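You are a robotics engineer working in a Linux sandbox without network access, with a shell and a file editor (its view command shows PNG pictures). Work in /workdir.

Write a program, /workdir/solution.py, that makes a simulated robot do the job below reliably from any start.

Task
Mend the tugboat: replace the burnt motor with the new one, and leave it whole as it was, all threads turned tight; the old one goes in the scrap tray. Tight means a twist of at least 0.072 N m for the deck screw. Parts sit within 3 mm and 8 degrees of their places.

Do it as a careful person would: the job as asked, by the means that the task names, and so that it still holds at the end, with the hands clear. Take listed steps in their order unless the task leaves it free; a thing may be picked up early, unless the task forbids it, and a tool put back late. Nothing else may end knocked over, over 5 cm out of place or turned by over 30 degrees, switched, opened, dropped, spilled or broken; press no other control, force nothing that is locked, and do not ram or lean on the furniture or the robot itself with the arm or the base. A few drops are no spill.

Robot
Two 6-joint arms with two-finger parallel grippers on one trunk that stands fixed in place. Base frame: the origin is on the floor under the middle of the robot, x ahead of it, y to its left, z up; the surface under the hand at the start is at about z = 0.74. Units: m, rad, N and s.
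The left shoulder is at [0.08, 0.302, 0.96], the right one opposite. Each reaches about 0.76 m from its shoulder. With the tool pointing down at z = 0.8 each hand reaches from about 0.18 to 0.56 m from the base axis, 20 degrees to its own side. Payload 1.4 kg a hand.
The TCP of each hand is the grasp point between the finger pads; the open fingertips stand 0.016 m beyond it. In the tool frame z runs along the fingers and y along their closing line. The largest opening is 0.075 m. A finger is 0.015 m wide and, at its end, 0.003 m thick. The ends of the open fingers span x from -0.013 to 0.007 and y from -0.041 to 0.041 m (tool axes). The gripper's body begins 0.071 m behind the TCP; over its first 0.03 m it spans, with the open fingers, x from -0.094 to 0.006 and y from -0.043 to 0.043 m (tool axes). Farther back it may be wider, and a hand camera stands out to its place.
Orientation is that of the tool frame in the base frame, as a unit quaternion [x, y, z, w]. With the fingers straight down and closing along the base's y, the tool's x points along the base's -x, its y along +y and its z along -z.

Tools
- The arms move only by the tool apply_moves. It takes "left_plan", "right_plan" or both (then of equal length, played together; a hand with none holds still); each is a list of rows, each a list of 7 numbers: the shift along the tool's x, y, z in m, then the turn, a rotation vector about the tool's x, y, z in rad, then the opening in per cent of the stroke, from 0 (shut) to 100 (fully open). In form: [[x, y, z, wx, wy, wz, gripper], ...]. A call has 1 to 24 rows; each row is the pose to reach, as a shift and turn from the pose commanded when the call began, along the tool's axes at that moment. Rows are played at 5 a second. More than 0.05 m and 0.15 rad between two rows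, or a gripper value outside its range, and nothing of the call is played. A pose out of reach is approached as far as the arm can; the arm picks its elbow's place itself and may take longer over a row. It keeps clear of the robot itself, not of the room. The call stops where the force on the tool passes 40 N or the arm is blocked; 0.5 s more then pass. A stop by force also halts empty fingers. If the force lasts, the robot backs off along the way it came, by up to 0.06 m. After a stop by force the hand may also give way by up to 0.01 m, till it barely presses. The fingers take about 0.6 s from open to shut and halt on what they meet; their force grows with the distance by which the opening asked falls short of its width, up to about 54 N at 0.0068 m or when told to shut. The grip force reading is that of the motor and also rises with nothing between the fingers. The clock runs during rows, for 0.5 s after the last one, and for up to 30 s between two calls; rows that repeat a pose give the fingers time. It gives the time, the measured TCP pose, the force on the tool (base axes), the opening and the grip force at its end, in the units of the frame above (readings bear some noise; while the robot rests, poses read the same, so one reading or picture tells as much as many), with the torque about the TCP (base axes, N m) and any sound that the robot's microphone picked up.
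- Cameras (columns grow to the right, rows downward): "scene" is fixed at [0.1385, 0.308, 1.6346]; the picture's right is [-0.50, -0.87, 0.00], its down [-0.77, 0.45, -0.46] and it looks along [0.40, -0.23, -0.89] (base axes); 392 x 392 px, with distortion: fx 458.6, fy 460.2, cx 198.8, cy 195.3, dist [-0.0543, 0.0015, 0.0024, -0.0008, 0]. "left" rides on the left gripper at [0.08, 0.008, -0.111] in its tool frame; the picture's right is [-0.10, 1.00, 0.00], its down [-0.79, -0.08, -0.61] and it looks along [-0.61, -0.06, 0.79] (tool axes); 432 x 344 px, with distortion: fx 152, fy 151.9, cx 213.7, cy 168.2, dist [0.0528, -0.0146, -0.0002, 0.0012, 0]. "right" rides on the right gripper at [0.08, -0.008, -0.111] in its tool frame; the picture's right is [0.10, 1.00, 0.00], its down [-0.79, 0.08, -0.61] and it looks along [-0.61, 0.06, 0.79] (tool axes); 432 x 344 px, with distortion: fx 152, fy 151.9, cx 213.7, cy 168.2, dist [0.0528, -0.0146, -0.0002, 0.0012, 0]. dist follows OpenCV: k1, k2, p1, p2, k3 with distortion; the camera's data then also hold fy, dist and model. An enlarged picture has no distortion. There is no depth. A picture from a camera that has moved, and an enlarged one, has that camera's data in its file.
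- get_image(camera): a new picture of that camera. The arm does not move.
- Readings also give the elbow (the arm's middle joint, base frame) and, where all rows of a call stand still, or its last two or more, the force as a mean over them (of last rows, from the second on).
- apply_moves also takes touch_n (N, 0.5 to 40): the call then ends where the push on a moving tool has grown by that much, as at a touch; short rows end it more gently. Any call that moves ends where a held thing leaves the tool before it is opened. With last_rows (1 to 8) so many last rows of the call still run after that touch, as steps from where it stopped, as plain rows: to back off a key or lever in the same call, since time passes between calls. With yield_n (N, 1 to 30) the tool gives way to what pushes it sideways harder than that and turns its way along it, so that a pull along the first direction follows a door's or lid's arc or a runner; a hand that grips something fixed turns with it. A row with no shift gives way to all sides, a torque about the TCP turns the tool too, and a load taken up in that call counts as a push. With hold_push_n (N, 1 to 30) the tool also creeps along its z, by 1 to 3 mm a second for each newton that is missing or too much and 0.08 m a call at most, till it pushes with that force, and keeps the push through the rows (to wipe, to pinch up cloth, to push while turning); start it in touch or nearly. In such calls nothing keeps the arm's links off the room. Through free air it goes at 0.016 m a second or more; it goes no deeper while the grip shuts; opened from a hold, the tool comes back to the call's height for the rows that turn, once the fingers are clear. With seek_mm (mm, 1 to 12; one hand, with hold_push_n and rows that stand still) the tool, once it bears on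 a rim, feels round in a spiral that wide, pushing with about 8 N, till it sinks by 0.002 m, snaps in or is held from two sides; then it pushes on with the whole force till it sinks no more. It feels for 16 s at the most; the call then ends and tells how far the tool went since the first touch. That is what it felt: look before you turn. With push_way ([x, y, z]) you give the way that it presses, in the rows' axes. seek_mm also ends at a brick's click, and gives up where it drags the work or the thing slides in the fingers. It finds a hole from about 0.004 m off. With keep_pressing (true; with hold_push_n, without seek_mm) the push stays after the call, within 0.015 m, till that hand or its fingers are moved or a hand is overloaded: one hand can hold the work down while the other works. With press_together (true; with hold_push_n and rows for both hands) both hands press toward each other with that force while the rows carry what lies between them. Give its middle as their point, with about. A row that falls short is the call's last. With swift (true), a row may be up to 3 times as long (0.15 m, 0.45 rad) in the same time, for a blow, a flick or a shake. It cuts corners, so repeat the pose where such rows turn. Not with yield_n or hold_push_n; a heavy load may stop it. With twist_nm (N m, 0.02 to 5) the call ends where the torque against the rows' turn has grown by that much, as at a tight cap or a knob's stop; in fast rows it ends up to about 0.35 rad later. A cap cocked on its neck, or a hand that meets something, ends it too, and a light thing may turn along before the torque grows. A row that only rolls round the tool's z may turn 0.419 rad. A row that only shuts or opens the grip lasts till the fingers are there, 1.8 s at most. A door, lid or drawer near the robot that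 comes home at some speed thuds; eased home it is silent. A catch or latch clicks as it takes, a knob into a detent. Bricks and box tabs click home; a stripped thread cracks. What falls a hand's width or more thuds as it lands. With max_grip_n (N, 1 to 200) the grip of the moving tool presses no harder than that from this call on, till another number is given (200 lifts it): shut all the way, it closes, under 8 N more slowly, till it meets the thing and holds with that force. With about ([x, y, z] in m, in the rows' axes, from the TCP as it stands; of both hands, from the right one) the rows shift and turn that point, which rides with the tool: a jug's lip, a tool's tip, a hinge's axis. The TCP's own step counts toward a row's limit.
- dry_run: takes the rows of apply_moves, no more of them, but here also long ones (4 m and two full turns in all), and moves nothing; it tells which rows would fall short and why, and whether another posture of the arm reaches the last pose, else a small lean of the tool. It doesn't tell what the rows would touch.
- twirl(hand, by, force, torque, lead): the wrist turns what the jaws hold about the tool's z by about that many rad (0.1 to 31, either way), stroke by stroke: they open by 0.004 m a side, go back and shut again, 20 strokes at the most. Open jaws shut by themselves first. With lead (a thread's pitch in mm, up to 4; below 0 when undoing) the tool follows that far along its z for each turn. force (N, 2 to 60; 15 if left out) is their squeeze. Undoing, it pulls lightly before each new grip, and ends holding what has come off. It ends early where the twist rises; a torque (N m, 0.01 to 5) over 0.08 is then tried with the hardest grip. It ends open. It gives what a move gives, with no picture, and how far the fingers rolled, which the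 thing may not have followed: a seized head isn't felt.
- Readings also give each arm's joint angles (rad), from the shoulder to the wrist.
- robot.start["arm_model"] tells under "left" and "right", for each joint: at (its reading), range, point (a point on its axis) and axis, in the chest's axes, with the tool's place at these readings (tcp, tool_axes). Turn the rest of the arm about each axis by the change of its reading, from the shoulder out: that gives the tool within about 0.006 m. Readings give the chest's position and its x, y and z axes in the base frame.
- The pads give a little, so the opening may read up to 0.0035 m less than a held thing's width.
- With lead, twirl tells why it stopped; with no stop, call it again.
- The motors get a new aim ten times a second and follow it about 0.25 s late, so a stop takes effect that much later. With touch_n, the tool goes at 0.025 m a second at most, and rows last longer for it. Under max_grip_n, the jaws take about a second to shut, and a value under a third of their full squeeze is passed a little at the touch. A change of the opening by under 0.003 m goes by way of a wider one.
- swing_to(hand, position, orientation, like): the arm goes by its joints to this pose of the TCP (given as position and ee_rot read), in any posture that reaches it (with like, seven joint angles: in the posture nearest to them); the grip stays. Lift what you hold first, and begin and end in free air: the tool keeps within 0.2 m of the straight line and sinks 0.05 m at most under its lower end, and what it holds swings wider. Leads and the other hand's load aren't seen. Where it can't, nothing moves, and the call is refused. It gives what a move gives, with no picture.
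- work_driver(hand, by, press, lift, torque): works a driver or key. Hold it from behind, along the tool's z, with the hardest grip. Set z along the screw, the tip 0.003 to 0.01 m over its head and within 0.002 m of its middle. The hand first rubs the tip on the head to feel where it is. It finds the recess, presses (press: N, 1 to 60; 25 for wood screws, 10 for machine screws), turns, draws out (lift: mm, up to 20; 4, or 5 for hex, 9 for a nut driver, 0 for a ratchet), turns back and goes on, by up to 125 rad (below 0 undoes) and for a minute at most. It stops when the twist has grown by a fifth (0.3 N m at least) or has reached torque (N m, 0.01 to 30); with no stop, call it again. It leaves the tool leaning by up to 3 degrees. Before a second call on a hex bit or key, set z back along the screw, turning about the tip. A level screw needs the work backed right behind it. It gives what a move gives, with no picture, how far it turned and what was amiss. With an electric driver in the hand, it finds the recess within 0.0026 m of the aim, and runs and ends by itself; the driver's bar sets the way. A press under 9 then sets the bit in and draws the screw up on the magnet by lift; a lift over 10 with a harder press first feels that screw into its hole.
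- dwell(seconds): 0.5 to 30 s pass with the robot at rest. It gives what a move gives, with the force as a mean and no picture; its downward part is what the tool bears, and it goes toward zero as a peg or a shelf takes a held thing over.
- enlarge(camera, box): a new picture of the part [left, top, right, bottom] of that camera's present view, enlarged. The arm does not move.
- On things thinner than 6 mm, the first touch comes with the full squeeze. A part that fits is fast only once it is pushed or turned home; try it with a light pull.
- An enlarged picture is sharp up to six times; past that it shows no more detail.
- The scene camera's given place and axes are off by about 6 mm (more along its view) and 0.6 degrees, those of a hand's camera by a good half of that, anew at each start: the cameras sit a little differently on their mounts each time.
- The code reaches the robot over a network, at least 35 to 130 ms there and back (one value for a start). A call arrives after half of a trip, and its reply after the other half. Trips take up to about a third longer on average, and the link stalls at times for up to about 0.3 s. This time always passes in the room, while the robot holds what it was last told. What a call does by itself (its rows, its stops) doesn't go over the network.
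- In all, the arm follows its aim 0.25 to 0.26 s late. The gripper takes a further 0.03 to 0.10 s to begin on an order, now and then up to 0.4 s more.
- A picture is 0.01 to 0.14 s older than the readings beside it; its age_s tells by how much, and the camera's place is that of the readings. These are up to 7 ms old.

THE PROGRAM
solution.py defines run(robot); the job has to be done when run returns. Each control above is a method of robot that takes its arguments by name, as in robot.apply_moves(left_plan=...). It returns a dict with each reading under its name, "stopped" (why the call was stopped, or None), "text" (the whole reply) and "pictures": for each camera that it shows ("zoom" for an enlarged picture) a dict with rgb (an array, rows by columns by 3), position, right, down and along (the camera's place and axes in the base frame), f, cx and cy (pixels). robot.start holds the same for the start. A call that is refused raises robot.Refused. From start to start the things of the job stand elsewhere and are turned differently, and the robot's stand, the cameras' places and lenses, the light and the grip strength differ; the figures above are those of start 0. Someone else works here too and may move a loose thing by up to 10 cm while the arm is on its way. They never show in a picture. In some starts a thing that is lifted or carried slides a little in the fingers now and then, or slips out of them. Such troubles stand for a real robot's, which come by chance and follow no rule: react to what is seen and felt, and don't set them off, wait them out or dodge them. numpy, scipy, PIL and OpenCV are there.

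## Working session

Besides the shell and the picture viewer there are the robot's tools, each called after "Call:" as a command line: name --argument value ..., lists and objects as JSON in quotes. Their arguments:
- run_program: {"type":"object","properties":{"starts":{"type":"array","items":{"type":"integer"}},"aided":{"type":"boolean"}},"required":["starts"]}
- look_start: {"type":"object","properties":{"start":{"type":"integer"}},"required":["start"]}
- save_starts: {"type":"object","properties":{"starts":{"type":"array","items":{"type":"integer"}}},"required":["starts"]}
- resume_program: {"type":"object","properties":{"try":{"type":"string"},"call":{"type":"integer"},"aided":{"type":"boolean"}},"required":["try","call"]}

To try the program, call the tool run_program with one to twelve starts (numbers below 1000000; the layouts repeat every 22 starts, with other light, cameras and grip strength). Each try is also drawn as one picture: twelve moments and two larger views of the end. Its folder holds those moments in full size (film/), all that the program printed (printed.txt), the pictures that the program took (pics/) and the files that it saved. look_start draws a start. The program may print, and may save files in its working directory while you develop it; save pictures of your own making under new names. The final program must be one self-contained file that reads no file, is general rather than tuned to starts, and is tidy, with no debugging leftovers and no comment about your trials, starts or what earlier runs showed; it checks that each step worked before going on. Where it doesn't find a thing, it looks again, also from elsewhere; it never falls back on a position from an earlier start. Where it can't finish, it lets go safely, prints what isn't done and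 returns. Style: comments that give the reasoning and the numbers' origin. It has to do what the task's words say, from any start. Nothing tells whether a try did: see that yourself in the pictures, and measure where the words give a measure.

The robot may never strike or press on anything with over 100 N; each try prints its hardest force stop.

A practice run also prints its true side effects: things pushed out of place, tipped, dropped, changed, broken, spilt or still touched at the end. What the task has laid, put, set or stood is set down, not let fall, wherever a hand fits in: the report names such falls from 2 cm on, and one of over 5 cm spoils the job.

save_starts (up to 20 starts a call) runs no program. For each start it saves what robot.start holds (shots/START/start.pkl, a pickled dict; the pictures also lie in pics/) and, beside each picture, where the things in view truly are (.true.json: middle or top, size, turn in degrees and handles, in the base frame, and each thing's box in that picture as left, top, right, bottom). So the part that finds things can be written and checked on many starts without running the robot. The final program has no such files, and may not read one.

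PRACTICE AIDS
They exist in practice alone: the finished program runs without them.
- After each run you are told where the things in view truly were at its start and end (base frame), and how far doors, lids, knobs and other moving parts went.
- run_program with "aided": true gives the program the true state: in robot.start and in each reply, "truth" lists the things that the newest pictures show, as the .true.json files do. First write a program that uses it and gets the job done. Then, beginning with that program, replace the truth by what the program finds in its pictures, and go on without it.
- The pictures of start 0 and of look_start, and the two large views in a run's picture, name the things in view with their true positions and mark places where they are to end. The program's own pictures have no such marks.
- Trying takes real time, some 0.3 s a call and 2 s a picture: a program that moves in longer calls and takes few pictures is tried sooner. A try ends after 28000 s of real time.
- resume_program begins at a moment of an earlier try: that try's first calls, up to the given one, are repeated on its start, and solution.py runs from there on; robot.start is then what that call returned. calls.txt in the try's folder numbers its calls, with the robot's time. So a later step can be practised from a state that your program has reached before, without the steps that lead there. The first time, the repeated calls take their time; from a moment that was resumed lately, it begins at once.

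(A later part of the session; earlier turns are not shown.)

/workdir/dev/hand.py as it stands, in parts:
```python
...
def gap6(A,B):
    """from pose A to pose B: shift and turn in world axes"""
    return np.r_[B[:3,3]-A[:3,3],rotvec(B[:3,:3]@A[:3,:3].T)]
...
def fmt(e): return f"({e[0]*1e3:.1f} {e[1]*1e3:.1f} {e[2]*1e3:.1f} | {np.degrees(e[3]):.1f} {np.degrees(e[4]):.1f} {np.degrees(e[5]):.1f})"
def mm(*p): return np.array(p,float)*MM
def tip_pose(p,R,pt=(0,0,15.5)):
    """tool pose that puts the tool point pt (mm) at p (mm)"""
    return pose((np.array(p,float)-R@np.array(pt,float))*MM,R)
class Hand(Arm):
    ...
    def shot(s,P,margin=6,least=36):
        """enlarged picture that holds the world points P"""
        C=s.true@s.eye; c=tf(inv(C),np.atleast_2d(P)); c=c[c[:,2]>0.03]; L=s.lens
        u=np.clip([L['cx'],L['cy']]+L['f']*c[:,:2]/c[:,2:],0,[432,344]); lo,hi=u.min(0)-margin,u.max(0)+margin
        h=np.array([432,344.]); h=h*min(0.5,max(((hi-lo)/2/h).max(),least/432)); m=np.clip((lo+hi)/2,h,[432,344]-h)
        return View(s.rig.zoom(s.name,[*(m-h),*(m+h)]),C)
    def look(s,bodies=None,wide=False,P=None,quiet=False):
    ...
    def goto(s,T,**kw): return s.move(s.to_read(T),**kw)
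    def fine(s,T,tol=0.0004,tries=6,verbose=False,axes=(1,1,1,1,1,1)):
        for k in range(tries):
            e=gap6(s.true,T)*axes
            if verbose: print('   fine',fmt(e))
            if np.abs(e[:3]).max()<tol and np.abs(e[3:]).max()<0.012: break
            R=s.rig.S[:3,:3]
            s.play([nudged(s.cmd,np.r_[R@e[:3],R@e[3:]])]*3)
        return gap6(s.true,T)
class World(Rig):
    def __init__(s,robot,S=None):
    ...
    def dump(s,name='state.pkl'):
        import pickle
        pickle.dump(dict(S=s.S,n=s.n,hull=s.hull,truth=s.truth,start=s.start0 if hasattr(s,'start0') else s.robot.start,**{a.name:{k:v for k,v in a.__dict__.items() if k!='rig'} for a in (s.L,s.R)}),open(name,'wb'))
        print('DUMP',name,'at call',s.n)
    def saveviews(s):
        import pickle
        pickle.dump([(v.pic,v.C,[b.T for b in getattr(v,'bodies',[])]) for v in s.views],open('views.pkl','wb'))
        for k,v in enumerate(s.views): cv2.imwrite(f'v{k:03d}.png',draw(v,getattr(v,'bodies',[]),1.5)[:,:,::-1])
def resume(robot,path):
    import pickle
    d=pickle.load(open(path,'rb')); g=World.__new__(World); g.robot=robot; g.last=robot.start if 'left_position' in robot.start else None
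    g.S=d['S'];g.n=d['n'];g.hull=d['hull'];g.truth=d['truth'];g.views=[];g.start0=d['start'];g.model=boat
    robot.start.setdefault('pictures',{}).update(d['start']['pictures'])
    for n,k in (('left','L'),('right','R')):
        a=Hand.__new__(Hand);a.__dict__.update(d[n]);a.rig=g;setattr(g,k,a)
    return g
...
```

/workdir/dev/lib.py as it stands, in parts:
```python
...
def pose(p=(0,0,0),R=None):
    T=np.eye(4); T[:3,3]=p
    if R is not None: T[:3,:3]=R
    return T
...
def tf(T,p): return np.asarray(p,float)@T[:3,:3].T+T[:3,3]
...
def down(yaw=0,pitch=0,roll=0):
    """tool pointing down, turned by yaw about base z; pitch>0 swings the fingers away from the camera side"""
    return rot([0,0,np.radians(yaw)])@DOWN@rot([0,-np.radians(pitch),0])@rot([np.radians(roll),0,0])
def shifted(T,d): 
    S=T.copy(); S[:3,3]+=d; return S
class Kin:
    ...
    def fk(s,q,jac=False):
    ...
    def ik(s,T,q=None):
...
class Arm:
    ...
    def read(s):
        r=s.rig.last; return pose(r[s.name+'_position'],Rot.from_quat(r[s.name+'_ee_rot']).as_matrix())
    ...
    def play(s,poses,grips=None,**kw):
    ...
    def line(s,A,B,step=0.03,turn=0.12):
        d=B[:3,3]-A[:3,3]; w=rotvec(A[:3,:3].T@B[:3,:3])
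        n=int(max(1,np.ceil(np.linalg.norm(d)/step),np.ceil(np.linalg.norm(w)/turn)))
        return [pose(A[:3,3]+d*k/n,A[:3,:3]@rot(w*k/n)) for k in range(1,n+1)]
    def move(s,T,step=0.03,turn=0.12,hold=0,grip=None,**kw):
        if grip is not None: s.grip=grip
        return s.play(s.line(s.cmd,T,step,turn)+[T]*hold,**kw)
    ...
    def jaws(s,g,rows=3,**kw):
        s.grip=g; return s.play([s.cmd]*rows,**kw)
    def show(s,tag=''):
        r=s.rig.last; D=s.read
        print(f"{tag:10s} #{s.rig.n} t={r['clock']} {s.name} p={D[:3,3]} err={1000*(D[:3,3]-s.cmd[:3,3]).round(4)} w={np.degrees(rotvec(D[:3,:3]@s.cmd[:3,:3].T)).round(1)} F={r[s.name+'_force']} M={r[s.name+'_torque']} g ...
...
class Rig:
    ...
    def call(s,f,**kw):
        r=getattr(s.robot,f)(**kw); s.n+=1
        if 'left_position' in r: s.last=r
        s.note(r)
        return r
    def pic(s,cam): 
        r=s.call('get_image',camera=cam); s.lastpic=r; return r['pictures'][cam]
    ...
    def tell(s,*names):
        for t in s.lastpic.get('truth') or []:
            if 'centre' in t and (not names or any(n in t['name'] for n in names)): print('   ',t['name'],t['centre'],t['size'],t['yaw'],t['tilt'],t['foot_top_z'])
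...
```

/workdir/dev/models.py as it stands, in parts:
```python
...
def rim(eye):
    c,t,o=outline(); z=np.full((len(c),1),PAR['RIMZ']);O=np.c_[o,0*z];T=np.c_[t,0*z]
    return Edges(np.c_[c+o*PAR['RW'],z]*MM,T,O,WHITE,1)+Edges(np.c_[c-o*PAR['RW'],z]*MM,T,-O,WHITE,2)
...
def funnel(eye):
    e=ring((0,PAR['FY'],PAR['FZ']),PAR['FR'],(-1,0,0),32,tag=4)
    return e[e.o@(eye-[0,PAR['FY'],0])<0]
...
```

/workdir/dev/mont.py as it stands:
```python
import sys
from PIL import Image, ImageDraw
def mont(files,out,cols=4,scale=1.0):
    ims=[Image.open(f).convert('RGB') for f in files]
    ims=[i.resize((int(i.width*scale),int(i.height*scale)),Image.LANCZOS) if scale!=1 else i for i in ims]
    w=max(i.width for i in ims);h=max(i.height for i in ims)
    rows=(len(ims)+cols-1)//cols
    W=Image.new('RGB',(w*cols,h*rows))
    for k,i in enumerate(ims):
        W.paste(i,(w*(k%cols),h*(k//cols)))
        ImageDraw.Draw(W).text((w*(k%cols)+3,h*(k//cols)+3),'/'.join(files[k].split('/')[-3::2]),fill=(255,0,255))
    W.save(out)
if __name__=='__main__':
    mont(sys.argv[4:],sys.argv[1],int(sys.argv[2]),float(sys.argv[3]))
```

Call:
run_program --starts '[0]' --aided true

```text
start 0: the program ran to its end; ended at 69 s after 61 calls; force stops 0; side effects: tug deck is still touched; tug house is still touched; picture: runs/008_start0/film.png
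truly, at the start (base frame, m): tugboat hull middle [0.415, 0.176, 0.775], turned -90.0 degrees; new motor middle [0.506, 0.098, 0.748], turned 62.0 degrees; boat deck middle [0.415, 0.176, 0.805], turned -90.0 degrees; wheelhouse middle [0.415, 0.154, 0.808], turned -90.0 degrees; scrap tray top [0.48, -0.028, 0.744], turned -88.0 degrees; cross screwdriver middle [0.303, 0.042, 0.755], turned -109.0 degrees; screw tray middle [0.525, 0.38, 0.746], turned -90.0 degrees; scrap tray middle [0.48, -0.028, 0.752], turned -88.0 degrees; tugboat leaflet middle [0.707, 0.152, 0.873], turned -99.0 degrees
truly, at the end (base frame, m): tugboat hull middle [0.416, 0.177, 0.775], turned -89.0 degrees; new motor middle [0.506, 0.098, 0.748], turned 62.0 degrees; boat deck middle [0.416, 0.177, 0.805], turned -89.0 degrees; deck screw middle [0.423, 0.247, 0.789], turned -89.0 degrees; deck screw middle [0.411, 0.141, 0.789], turned -89.0 degrees; wheelhouse middle [0.415, 0.156, 0.824], turned -89.0 degrees; scrap tray top [0.48, -0.028, 0.744], turned -88.0 degrees; cross screwdriver middle [0.303, 0.042, 0.755], turned -109.0 degrees; scrap tray middle [0.48, -0.028, 0.752], turned -88.0 degrees; screw tray middle [0.525, 0.38, 0.746], turned -90.0 degrees; tugboat leaflet middle [0.707, 0.152, 0.873], turned -99.0 degrees
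.0 ff=0.1 ['right_still pressing with: 12']
(1.0 2.5 -0.8 | 0.3 -0.2 0.5)
  look #53 left ['58/168', '118/232'] innov (0.1 -0.4 -0.9 | -0.1 -0.1 -0.1) (0.9 0.9 0.1 | -0.0 -0.0 1.3)
    tugboat hull [0.416, 0.177, 0.775] [0.178, 0.06, 0.055] -89.0 0 [0.748, 0.803]
    wheelhouse [0.417, 0.155, 0.808] [0.054, 0.04, 0.033] -89.0 0 [0.791, 0.824]
lift       #54 t=64.2 left p=[0.4151 0.16   0.8304] err=[ 2.1  0.8 -4.1] w=[ 0.8 -0.2  0.6] F=[0.4, -0.5, -3.5] M=[0.09, -0.06, 0.07] gap=0.0389 ff=21.3 ['right_still pressing with: 12', 'heard: pop']
           #54 t=64.2 right p=[0.4146 0.1266 0.7976] err=[ 6.3 14.1 -4.8] w=[ 6.6 -3.   1.8] F=[-4.3, -10.6, 14.1] M=[0.05, 0.05, 0.17] gap=0.0 ff=0.0 ['right_still pressing with: 12', 'heard: pop']
(1.4 1.8 5.9 | 0.3 -0.2 0.5)
  look #55 left ['64/168', '90/232'] innov (3.1 -0.9 1.4 | -0.0 2.4 0.1) (2.8 -0.2 0.0 | -0.0 -0.0 1.4)
    tugboat hull [0.416, 0.177, 0.775] [0.178, 0.06, 0.055] -89.0 0 [0.748, 0.803]
    wheelhouse [0.416, 0.155, 0.816] [0.054, 0.04, 0.033] -89.0 0 [0.799, 0.833]
lift       #56 t=66.5 left p=[0.413  0.1602 0.8353] err=[-0.   1.  -3.2] w=[0.6 0.2 0.5] F=[2.2, 0.3, -3.4] M=[0.1, -0.08, 0.06] gap=0.0389 ff=21.3 ['right_still pressing with: 12']
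           #56 t=66.5 right p=[0.4147 0.1268 0.7974] err=[ 6.4 14.3 -5. ] w=[ 6.7 -3.   1.8] F=[-5.1, -9.9, 15.5] M=[0.03, 0.05, 0.13] gap=0.0 ff=0.1 ['right_still pressing with: 12']
(0.9 1.4 12.0 | -0.0 0.4 0.7)
  look #57 left ['81/157', '108/232'] innov (-3.1 1.9 0.3 | 1.4 -0.8 -0.4) (0.5 2.8 0.2 | 0.0 0.0 1.1)
    tugboat hull [0.416, 0.177, 0.775] [0.178, 0.06, 0.055] -89.0 0 [0.748, 0.803]
    wheelhouse [0.414, 0.155, 0.821] [0.054, 0.04, 0.033] -89.0 1 [0.804, 0.838]
lift       #58 t=68.7 left p=[0.4136 0.1608 0.8387] err=[ 0.6  1.6 -3.8] w=[0.6 0.2 0.5] F=[0.0, -0.7, -3.1] M=[0.09, -0.04, 0.05] gap=0.0389 ff=21.3 ['right_still pressing with: 12']
           #58 t=68.7 right p=[0.4148 0.1274 0.7974] err=[ 6.5 14.9 -5. ] w=[ 7.  -3.4  1.8] F=[-5.6, -10.0, 14.8] M=[0.05, 0.0, 0.12] gap=0.0 ff=0.1 ['right_still pressing with: 12']
(-0.6 3.3 15.4 | 0.7 0.4 0.3)
  look #59 left ['85/168', '86/232'] innov (0.3 -2.4 0.7 | 0.6 0.2 0.2) (1.3 0.3 0.1 | -0.0 0.0 0.9)
    tugboat hull [0.416, 0.177, 0.775] [0.178, 0.06, 0.055] -89.0 0 [0.748, 0.803]
    wheelhouse [0.415, 0.156, 0.824] [0.054, 0.04, 0.033] -89.0 1 [0.807, 0.841]
  look #61 right ['98/165', '86/232'] innov (1.9 -1.6 -1.6 | 1.4 -2.2 0.9) (-1.3 -1.1 -0.1 | -0.1 -0.0 -0.7)
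DUMP s3.pkl at call 61
```

```bash
cd /workdir; d=$(ls -d runs/* | tail -1); head -n 42 $d/printed.txt | cut -c1-250;  python3 dev/mont.py dev/a.png 4 0.7 $d/v00[0-9].png $d/v01[24].png
```

```text
left eye (-2.5 -2.2 -0.0 | -0.2 0.1 0.3) 221 0.15
right eye (-3.8 -1.1 1.5 | 0.3 0.2 0.1) 211 0.12
  look #12 right ['114/168', '181/232'] innov (-2.0 -7.8 2.6 | 1.8 4.6 -2.0) (0.3 -0.2 0.1 | 0.0 -0.1 -0.1)
  look #14 right ['104/164', '181/232'] innov (1.9 -2.5 -0.9 | -0.2 0.7 -0.4) (0.7 0.4 0.0 | -0.0 -0.0 -0.0)
   fine (2.9 3.4 -10.3 | 0.0 -1.5 0.2)
   fine (-0.8 0.9 -0.9 | 0.2 -0.3 0.2)
   fine (-1.8 -0.5 -0.9 | -0.3 0.6 0.2)
   fine (-2.5 -1.4 -1.9 | -0.4 1.0 -0.2)
   fine (-0.5 -0.2 1.1 | 0.3 0.1 -0.2)
   fine (1.1 0.4 2.2 | 0.4 -0.1 -0.2)
  look #21 right ['125/167', '136/232'] innov (0.1 -0.5 -0.6 | -0.2 0.7 -0.2) (1.2 0.5 0.0 | -0.0 -0.0 0.1)
  look #23 left ['134/168', '219/232'] innov (1.5 3.2 -0.3 | 1.4 0.1 3.0) (0.1 0.1 0.1 | 0.0 -0.0 0.0)
DUMP s1.pkl at call 23
   fine (1.5 1.1 -1.6 | 0.4 -0.9 0.2)
   fine (0.6 -0.1 -1.7 | 0.1 -0.6 0.2)
   fine (-0.6 -0.9 -0.3 | -0.3 0.0 0.2)
   fine (-2.1 0.3 -0.8 | -0.4 0.4 0.1)
   fine (-0.0 -0.6 -0.3 | -0.3 0.3 -0.0)
   fine (0.2 -0.9 -0.7 | -0.2 0.3 -0.0)
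  look #30 right ['115/168', '138/232'] innov (-0.7 1.2 0.0 | -0.1 1.4 0.0) (2.1 1.0 -0.0 | -0.0 0.1 0.3)
press      #31 t=37.8 right p=[0.414  0.1247 0.7984] err=[ 5.7 12.2 -4. ] w=[ 5.4 -2.6  1.4] F=[-6.2, -8.7, 14.0] M=[-0.02, 0.0, 0.03] gap=0.0 ff=0.0 ['right_still pressing with: 12']
(-5.6 -11.7 2.0 | -4.7 1.9 -1.4)
  look #32 right ['99/164', '119/232'] innov (1.0 -1.5 2.9 | 0.5 -1.5 0.2) (1.3 -0.7 0.1 | 0.1 0.0 0.8)
           #33 t=39.6 left p=[0.4111 0.1559 0.8494] err=[-1.4 -0.6  1.5] w=[ 0.4  0.1 -0.5] F=[-3.3, 0.6, 1.9] M=[0.11, 0.0, -0.04] gap=0.0568 ff=0.0 ['right_still pressing with: 12']
  look #34 left ['122/168', '202/232'] innov (-1.8 -3.7 0.8 | 0.1 -0.6 -0.2) (1.0 -2.0 0.0 | -0.0 -0.0 0.6)
   fine (3.0 3.7 -2.3 | -0.4 0.3 0.7)
   fine (-0.5 -0.2 1.1 | -0.1 0.1 -0.3)
   fine (-1.7 -0.0 0.2 | -0.1 0.3 -0.1)
   fine (-0.4 -0.5 0.9 | -0.1 0.1 -0.1)
   fine (-0.4 0.3 0.6 | -0.1 0.1 -0.1)
   fine (0.0 -0.4 -0.3 | 0.4 -0.1 -0.2)
   fine (0.5 0.5 -2.2 | 0.3 0.0 -0.0)
   fine (0.0 0.9 0.2 | 0.2 -0.1 -0.0)
   fine (0.5 0.3 1.5 | -0.4 -0.0 0.2)
   fine (0.1 -0.6 1.1 | -0.3 0.0 -0.0)
   fine (-2.1 -1.5 -0.4 | -0.3 0.2 -0.1)
   fine (0.0 -0.2 -0.0 | -0.0 -0.2 -0.1)
  look #47 left ['92/165', '179/232'] innov (-0.0 1.9 -0.6 | 0.1 -0.2 0.1) (0.8 0.8 0.1 | -0.0 -0.0 1.1)
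grip       #48 t=57.8 left p=[0.4146 0.1597 0.8217] err=[ 1.6  0.5 -0.8] w=[ 0.3 -0.3  0.2] F=[6.3, -0.1, -1.0] M=[0.11, 0.09, -0.05] gap=0.0389 ff=21.2 ['right_still pressing with: 12']
  look #49 left ['58/168', '119/232'] innov (0.5 0.4 -0.6 | -0.2 0.1 -0.0) (1.0 0.9 0.0 | -0.0 -0.0 1.1)
DUMP s2.pkl at call 49
lift       #50 t=59.9 left p=[0.4148 0.1601 0.8222] err=[ 1.8  0.9 -4.3] w=[ 0.3 -0.3  0.4] F=[2.9, -0.8, -4.9] M=[-0.15, -0.01, 0.0] gap=0.0389 ff=21.7 ['right_still pressing with: 12']
```

View /workdir/dev/a.png

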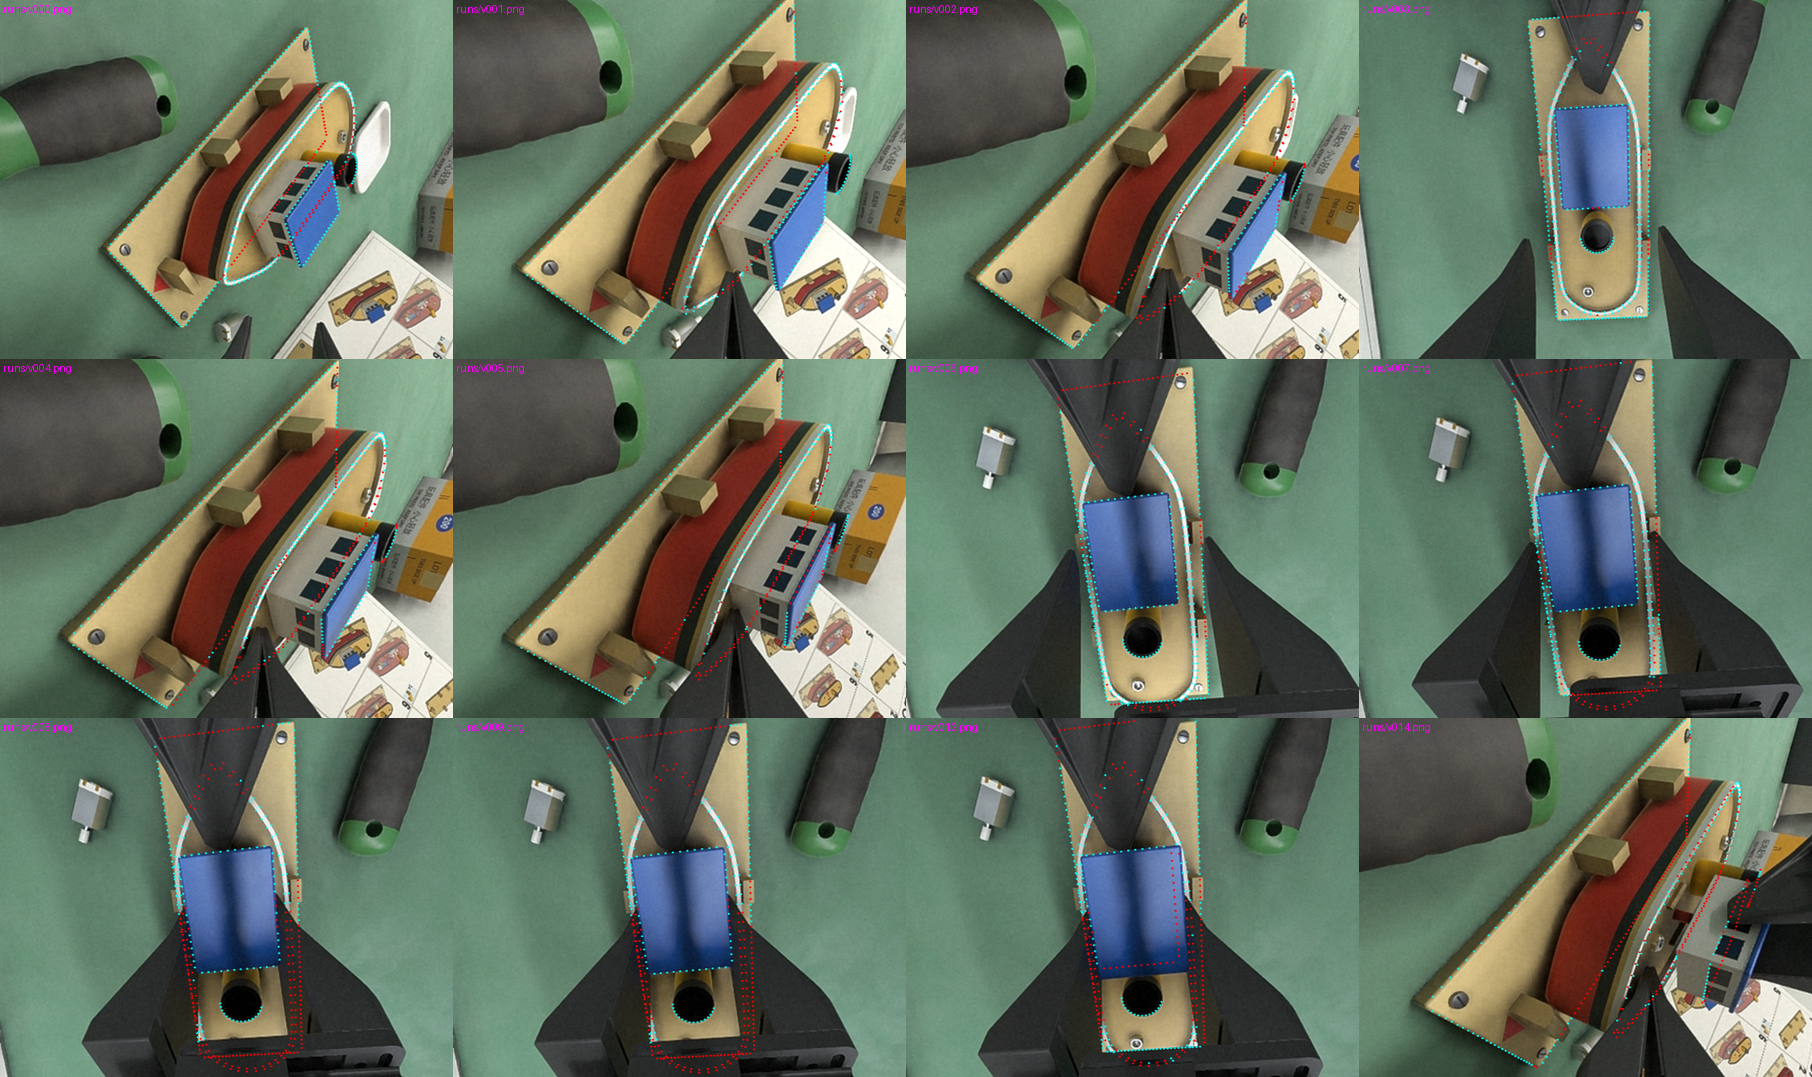

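```bash
cd /workdir; python3 - <<'EOF'
s=open('/workdir/dev/hand.py').read()
s=s.replace("g.last=robot.start if 'left_position' in robot.start else None","g.last=robot.start")
s=s.replace("    return g\ndef leaning","    if 'left_position' not in robot.start: g.call('dwell',seconds=0.5)\n    return g\ndef leaning")
open('/workdir/dev/hand.py','w').write(s)
open('/workdir/dev/models.py','a').write("def deck(eye): return rim(eye)+funnel(eye)\n")
EOF
cat > solution.py <<'EOF'
import sys; sys.path.insert(0,'/workdir/dev')
from hand import *
def run(robot):
    g=resume(robot,'/workdir/runs/008_start0/s3.pkl'); L,R=g.L,g.R
    g.model=deck
    L.move(shifted(L.cmd,mm(0,0,90)),step=0.01,hold=2)
    R.cmd=R.read; R.move(shifted(R.read,mm(-10,-20,15)),step=0.005,hold=3); R.show()
    R.look(wide=True)
    H=tf(L.true,mm(0,0,15))
    R.shot([H+mm(0,y,z) for y in (-35,35) for z in (-30,20)])
    R.shot([mm(0,y,55) for y in (-50,10)])
    R.goto(pose(mm(-120,-220,190),down()),grip=100)
    Rl=down(90,-20)
    L.goto(tip_pose((0,190,120),Rl)); 
    L.goto(tip_pose((0,190,30),Rl),hold=3); L.look(wide=True)
    L.goto(tip_pose((0,190,10),Rl),step=0.002,touch_n=3); L.show('touch'); print(fmt(gap6(tip_pose((0,190,0),Rl),L.true)))
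    L.jaws(75); L.move(shifted(L.cmd,mm(0,0,90)))
    L.pic=None; g.pic('left'); g.tell('wheel')
    for yaw,pitch,p in ((0,0,(50,-10,100)),(0,-10,(0,-10,80)),(90,-20,(0,20,90)),(-90,0,(0,-70,100))):
        L.goto(tip_pose(p,down(yaw,pitch)),hold=4,grip=100); L.look(wide=True); L.shot([mm(x,y,55) for y in (-50,10) for x in (-20,20)])
    g.tell()
    g.dump('s.pkl')
    g.saveviews()
EOF
```

```text
(no output)
```

Call:
resume_program --try "008_start0" --call 61 --aided true

```text
start 0: the program ran to its end; ended at 103 s after 25 calls; force stops 0; side effects: none; picture: runs/009_start0/film.png
truly, at the start (base frame, m): tugboat hull middle [0.415, 0.176, 0.775], turned -90.0 degrees; new motor middle [0.506, 0.098, 0.748], turned 62.0 degrees; boat deck middle [0.415, 0.176, 0.805], turned -90.0 degrees; wheelhouse middle [0.415, 0.154, 0.808], turned -90.0 degrees; scrap tray top [0.48, -0.028, 0.744], turned -88.0 degrees; cross screwdriver middle [0.303, 0.042, 0.755], turned -109.0 degrees; screw tray middle [0.525, 0.38, 0.746], turned -90.0 degrees; scrap tray middle [0.48, -0.028, 0.752], turned -88.0 degrees; tugboat leaflet middle [0.707, 0.152, 0.873], turned -99.0 degrees
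truly, at the end (base frame, m): tugboat hull middle [0.415, 0.175, 0.775], turned -91.0 degrees; boat deck middle [0.415, 0.175, 0.805], turned -91.0 degrees; deck screw middle [0.425, 0.245, 0.789], turned -91.0 degrees; deck screw middle [0.409, 0.14, 0.789], turned -91.0 degrees; wheelhouse middle [0.42, 0.361, 0.756], turned -89.0 degrees; scrap tray top [0.48, -0.028, 0.744], turned -88.0 degrees; cross screwdriver middle [0.303, 0.042, 0.755], turned -109.0 degrees; scrap tray middle [0.48, -0.028, 0.752], turned -88.0 degrees; tugboat leaflet middle [0.707, 0.152, 0.873], turned -99.0 degrees; screw tray middle [0.525, 0.38, 0.746], turned -90.0 degrees
           #63 t=74.2 right p=[0.4061 0.1073 0.801 ] err=[  1.1   0.  -11.2] w=[-2.5  1.  -2. ] F=[4.1, 6.9, -2.8] M=[0.09, -0.05, -0.13] gap=0.0 ff=0.1 []
  look #64 right ['98/168', '106/176'] innov (-3.4 3.0 -1.1 | -0.5 1.4 -0.3) (-0.7 0.7 0.0 | 0.0 -0.0 -0.7)
  look #70 left ['52/52', '0/0'] innov (2.6 1.9 0.8 | -0.6 -0.5 0.7) (0.0 0.0 0.0 | 0.0 0.0 0.0)
  STOP stopped in row 5 (left hand): the force on the tool changed by as much as was asked; the commanded pose now lies on the row's line, as far along as the tool got []
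touch      #71 t=83.2 left p=[0.4159 0.3669 0.7793] err=[0. 0. 0.] w=[0. 0. 0.] F=[-2.5, -0.9, -1.8] M=[-0.02, -0.05, 0.02] gap=0.0389 ff=21.0 ["stopped in row 5 (left hand): the force on the tool changed by as much as was asked; the commanded pose now lies on the row's line, as far along as the tool got"]
(1.9 -0.2 24.1 | -0.1 0.3 1.0)
    wheelhouse [0.42, 0.361, 0.756] [0.054, 0.04, 0.033] -89.0 0 [0.74, 0.773]
  look #76 left ['149/168', '176/176'] innov (0.2 -0.0 -2.1 | -0.6 0.0 -0.2) (-0.3 -0.7 0.0 | -0.0 -0.0 -0.3)
  look #79 left ['126/168', '158/176'] innov (2.2 2.2 -0.8 | -0.1 -0.3 0.2) (-0.3 -0.6 -0.0 | -0.0 0.0 -0.3)
  look #82 left ['160/168', '171/176'] innov (-2.9 -2.5 0.2 | -0.3 0.5 -0.3) (0.0 -0.7 0.1 | -0.0 -0.0 -0.3)
  STOP None ['left hand out of reach, approached as far as the arm can: row 24 (row 24: the arm would meet the other arm; short by 0.004 m and 0.122 rad)']
  look #85 left ['95/118', '140/140'] innov (1.0 1.7 -0.7 | 0.2 -0.3 0.2) (0.2 -0.2 0.0 | 0.0 0.0 -0.8)
    tugboat hull [0.415, 0.175, 0.775] [0.178, 0.06, 0.055] -91.0 0 [0.748, 0.803]
    new motor [0.506, 0.098, 0.748] [0.037, 0.02, 0.015] 62.0 0 [0.74, 0.755]
    boat deck [0.415, 0.175, 0.805] [0.178, 0.06, 0.042] -91.0 0 [0.784, 0.826]
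    deck screw [0.425, 0.245, 0.789] [0.009, 0.009, 0.011] -91.0 0 [0.784, 0.795]
    deck screw [0.409, 0.14, 0.789] [0.009, 0.009, 0.011] -91.0 0 [0.784, 0.795]
    wheelhouse [0.42, 0.361, 0.756] [0.054, 0.04, 0.033] -89.0 0 [0.74, 0.773]
    cross screwdriver [0.303, 0.042, 0.755] [0.204, 0.034, 0.031] -109.0 0 [0.74, 0.771]
    scrap tray [0.48, -0.028, 0.752] [0.12, 0.1, 0.025] -88.0 0 [0.74, 0.765]
    tugboat leaflet [0.707, 0.152, 0.873] [0.42, 0.193, 0.265] -99.0 0 [0.74, 1.005]
    screw tray [0.525, 0.38, 0.746] [0.09, 0.07, 0.012] -90.0 0 [0.74, 0.752]
DUMP s.pkl at call 86
```

```bash
cd /workdir; d=$(ls -d runs/* | tail -1); echo $d; head -n 8 $d/printed.txt | cut -c1-250; ls $d/pics | grep png | tr '\n' ' ';  python3 dev/mont.py dev/a.png 4 1 $(ls $d/pics/*.png | tail -n 12)
```

```text
runs/009_start0
           #63 t=74.2 right p=[0.4061 0.1073 0.801 ] err=[  1.1   0.  -11.2] w=[-2.5  1.  -2. ] F=[4.1, 6.9, -2.8] M=[0.09, -0.05, -0.13] gap=0.0 ff=0.1 []
  look #64 right ['98/168', '106/176'] innov (-3.4 3.0 -1.1 | -0.5 1.4 -0.3) (-0.7 0.7 0.0 | 0.0 -0.0 -0.7)
  look #70 left ['52/52', '0/0'] innov (2.6 1.9 0.8 | -0.6 -0.5 0.7) (0.0 0.0 0.0 | 0.0 0.0 0.0)
  STOP stopped in row 5 (left hand): the force on the tool changed by as much as was asked; the commanded pose now lies on the row's line, as far along as the tool got []
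touch      #71 t=83.2 left p=[0.4159 0.3669 0.7793] err=[0. 0. 0.] w=[0. 0. 0.] F=[-2.5, -0.9, -1.8] M=[-0.02, -0.05, 0.02] gap=0.0389 ff=21.0 ["stopped in row 5 (left hand): the force on the tool changed by as much as was asked; the commanded pose n
(1.9 -0.2 24.1 | -0.1 0.3 1.0)
    wheelhouse [0.42, 0.361, 0.756] [0.054, 0.04, 0.033] -89.0 0 [0.74, 0.773]
  look #76 left ['149/168', '176/176'] innov (0.2 -0.0 -2.1 | -0.6 0.0 -0.2) (-0.3 -0.7 0.0 | -0.0 -0.0 -0.3)
073_zoom.png 077_zoom.png 078_zoom.png 079_zoom.png 084_zoom.png 089_left.png 091_zoom.png 092_zoom.png 095_zoom.png 096_zoom.png 098_zoom.png 099_zoom.png 102_zoom.png 103_zoom.png 
```

View /workdir/dev/a.png

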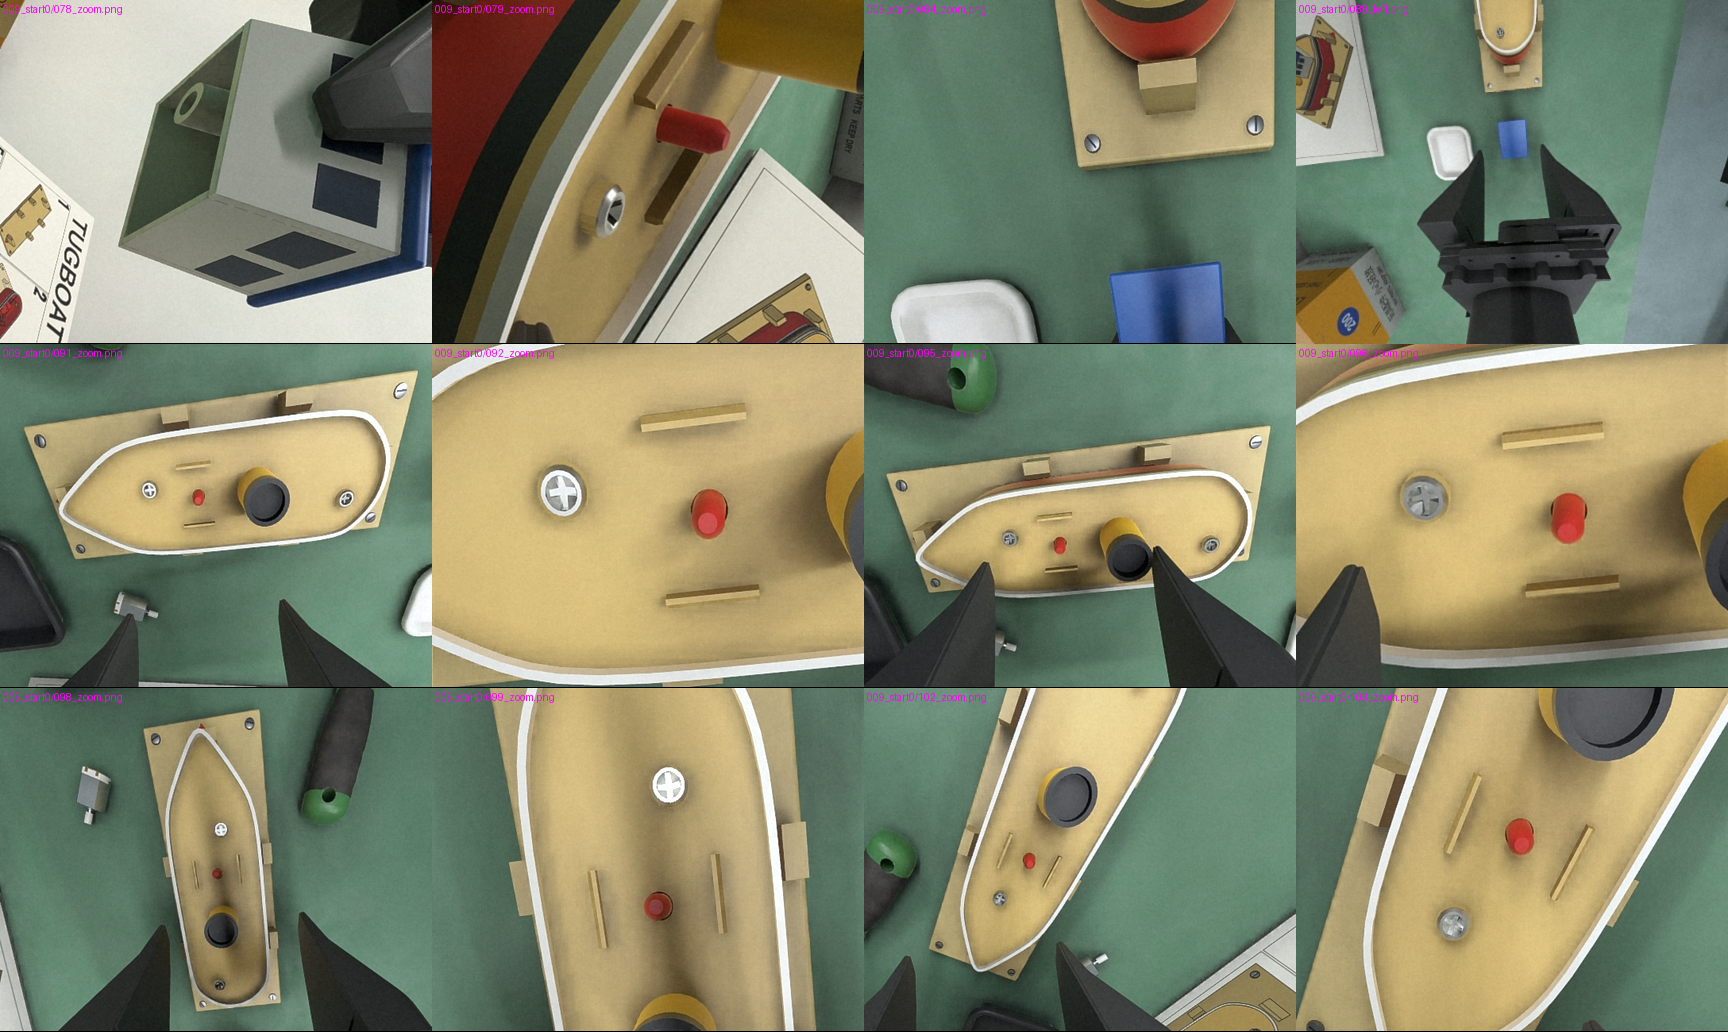

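```bash
cd /workdir; cat > solution.py <<'EOF'
import sys; sys.path.insert(0,'/workdir/dev')
from hand import *
import pickle
def run(robot):
    g=World(robot); L,R=g.L,g.R
    T=g.S@tip_pose((0,0,130),down(60,-10))
    L.move(T,hold=5)
    q0=L.kin.ik(T,L.q); log=[]
    seq=list(range(0,13,2))+list(range(10,-13,-2))+list(range(-10,7,2))
    sg=np.array([1,1,-1,1,1,1])
    for d in seq:
        L.play([L.kin.fk(q0+sg*d*1e-3)]*3); print(d,((L.q-q0)*sg*1000).round(0),(gap6(L.cmd,L.read)[:3]*1000).round(1))
    rng=np.random.default_rng(0)
    for amp,per in ((0,1),(0.01,1),(0.02,1),(0.01,2),(0.015,3)):
        out=[]
        for k in range(4):
            q=q0+rng.normal(0,0.03,6); n=12
            P=L.line(L.cmd,L.kin.fk(q))+[L.kin.fk(q+sg*amp*(1-i/n)*(-1)**(i//per)) for i in range(n)]+[L.kin.fk(q)]*3
            L.play(P); print(amp,per,((L.q-q)*1000).round(0),(gap6(L.cmd,L.read)[:3]*1000).round(1))
EOF
```

```text
(no output)
```

Call:
run_program --starts '[0]' --aided true

```text
start 0: the program ran to its end; ended at 115 s after 49 calls; force stops 0; side effects: none; picture: runs/010_start0/film.png
truly, at the start (base frame, m): tugboat hull middle [0.415, 0.176, 0.775], turned -90.0 degrees; new motor middle [0.506, 0.098, 0.748], turned 62.0 degrees; boat deck middle [0.415, 0.176, 0.805], turned -90.0 degrees; wheelhouse middle [0.415, 0.154, 0.808], turned -90.0 degrees; scrap tray top [0.48, -0.028, 0.744], turned -88.0 degrees; cross screwdriver middle [0.303, 0.042, 0.755], turned -109.0 degrees; screw tray middle [0.525, 0.38, 0.746], turned -90.0 degrees; scrap tray middle [0.48, -0.028, 0.752], turned -88.0 degrees; tugboat leaflet middle [0.707, 0.152, 0.873], turned -99.0 degrees
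truly, at the end (base frame, m): tugboat hull middle [0.415, 0.176, 0.775], turned -90.0 degrees; new motor middle [0.506, 0.098, 0.748], turned 62.0 degrees; boat deck middle [0.415, 0.176, 0.805], turned -90.0 degrees; wheelhouse middle [0.415, 0.154, 0.808], turned -90.0 degrees; scrap tray top [0.48, -0.028, 0.744], turned -88.0 degrees; cross screwdriver middle [0.303, 0.042, 0.755], turned -109.0 degrees; scrap tray middle [0.48, -0.028, 0.752], turned -88.0 degrees; screw tray middle [0.525, 0.38, 0.746], turned -90.0 degrees; tugboat leaflet middle [0.707, 0.152, 0.873], turned -99.0 degrees
0 [ 0.  2.  9.  9.  7. -9.] [0.3 0.9 0.9]
2 [ 0.  2.  9.  7.  7. -9.] [0.6 1.1 1.2]
4 [ 4.  2.  5.  5.  7. -3.] [-0.1  0.4  0.4]
6 [7. 2. 5. 5. 7. 0.] [-0.2 -0.4  0.8]
8 [ 9.  9. 14.  9.  7.  2.] [ 1.4 -0.4  1. ]
10 [ 9.  9. 14.  9.  7.  2.] [ 1.6 -0.   1.4]
12 [11.  7. 14.  7.  7.  5.] [ 1.5 -0.5  1.7]
10 [11.  7. 12.  7.  7.  5.] [ 1.3 -1.   1.4]
8 [11.  7. 12.  7.  7.  5.] [ 1.1 -1.5  0.9]
6 [11.  7. 14.  9.  7.  5.] [ 0.9 -1.7  0.7]
4 [7. 7. 9. 7. 7. 5.] [ 0.2 -0.9 -0.4]
2 [7. 7. 9. 7. 7. 5.] [ 0.1 -1.2 -0.7]
0 [ 0.  5. -0.  5.  4.  4.] [-1.3  0.7 -1.8]
-2 [-2.  4. -0.  7.  4.  2.] [-1.2  0.9 -1.7]
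-4 [ -3.  -5. -11.  -2.   4.   2.] [-1.8  0.9 -1.9]
-6 [ -3.  -5. -11.  -2.   4.   2.] [-2.   0.4 -2.2]
-8 [ -9.  -5. -11.  -5.  -1.   2.] [-1.1  1.1 -2. ]
-10 [-10.  -3. -11.  -5.  -3.   2.] [-1.1  0.8 -2.3]
-12 [-10.  -9. -12.  -9.  -1.  -2.] [-0.8  0.6 -2.4]
-10 [-10.  -9. -12.  -9.  -1.  -3.] [-0.7  1.1 -2. ]
-8 [ -9.  -9. -12.  -9.  -3.  -2.] [-0.7  0.9 -1.5]
-6 [-5. -5. -0. -5. -1. -2.] [ 1.5 -0.5  0.6]
-4 [-5. -5. -0. -5. -1. -2.] [ 1.8 -0.   1. ]
-2 [-5. -5. -0. -5. -1. -2.] [1.8 0.2 1.3]
0 [-2. -2.  3. -3. -1. -2.] [ 1.9 -0.   1.1]
2 [ 0.  0.  3. -3. -1. -2.] [ 1.6 -0.4  1.1]
4 [ 0.  0.  3. -3. -1. -2.] [ 1.6 -0.1  1.4]
6 [ 4.  7. 14.  9. -1. -2.] [ 1.4 -1.   1.8]
0 1 [ 0. -1.  2.  4.  8. -3.] [-1.3  0.9 -0.5]
0 1 [ 3. -5.  2.  7.  6.  4.] [-2.1 -0.1  1.2]
0 1 [ 0.  2.  3. -4.  4.  7.] [ 0.2  0.6 -1.8]
0 1 [ -1.  -5.   4. -10.   8.  -8.] [ 1.3  1.5 -0.4]
0.01 1 [ 1.  2.  1.  2.  1. -1.] [-1.1  0.2 -1.1]
0.01 1 [-0.  4. -2. -2. -3.  1.] [ 0.8 -0.8 -1.2]
0.01 1 [-1.  4. -0. -1.  4. -1.] [ 0.4  1.2 -1.7]
0.01 1 [-2. -0. -1.  4. -3. -2.] [-1.   0.1  0.6]
0.02 1 [-2.  1.  3.  1.  4.  2.] [-1.2  1.3 -1.4]
0.02 1 [-3.  0. -4. -0.  4.  4.] [2.1 1.3 0.2]
0.02 1 [-1.  5. -3.  1. -1. -2.] [ 0.2 -0.1 -1.2]
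0.02 1 [ 2. -1.  4.  1.  2.  1.] [-1.3 -0.2 -0.4]
0.01 2 [ 0. -2.  2.  1.  2.  0.] [-0.2  0.6  0.5]
0.01 2 [ 1. -2.  4. -4.  1.  3.] [ 0.3 -0.7  0.2]
0.01 2 [ 1.  4. -5.  1.  5.  1.] [ 1.1  0.3 -0.5]
0.01 2 [-0. -0. -4.  3. -2.  2.] [ 1.1 -0.6  1.5]
0.015 3 [ 2.  2. -2. -0.  3.  2.] [ 0.2 -0.6 -1.1]
0.015 3 [ 0.  2. -3.  3.  2. -0.] [ 0.2  0.2 -0.6]
0.015 3 [ 2.  1. -1.  2. -1. -2.] [-0.2 -0.5  0.3]
0.015 3 [ 0. -1.  2. -3.  1.  2.] [-0.2 -0.4 -0. ]
```

```bash
cd /workdir; d=$(ls -d runs/* | tail -1); head -n 14 $d/printed.txt
```

```text
0 [ 0.  2.  9.  9.  7. -9.] [0.3 0.9 0.9]
2 [ 0.  2.  9.  7.  7. -9.] [0.6 1.1 1.2]
4 [ 4.  2.  5.  5.  7. -3.] [-0.1  0.4  0.4]
6 [7. 2. 5. 5. 7. 0.] [-0.2 -0.4  0.8]
8 [ 9.  9. 14.  9.  7.  2.] [ 1.4 -0.4  1. ]
10 [ 9.  9. 14.  9.  7.  2.] [ 1.6 -0.   1.4]
12 [11.  7. 14.  7.  7.  5.] [ 1.5 -0.5  1.7]
10 [11.  7. 12.  7.  7.  5.] [ 1.3 -1.   1.4]
8 [11.  7. 12.  7.  7.  5.] [ 1.1 -1.5  0.9]
6 [11.  7. 14.  9.  7.  5.] [ 0.9 -1.7  0.7]
4 [7. 7. 9. 7. 7. 5.] [ 0.2 -0.9 -0.4]
2 [7. 7. 9. 7. 7. 5.] [ 0.1 -1.2 -0.7]
0 [ 0.  5. -0.  5.  4.  4.] [-1.3  0.7 -1.8]
-2 [-2.  4. -0.  7.  4.  2.] [-1.2  0.9 -1.7]
```

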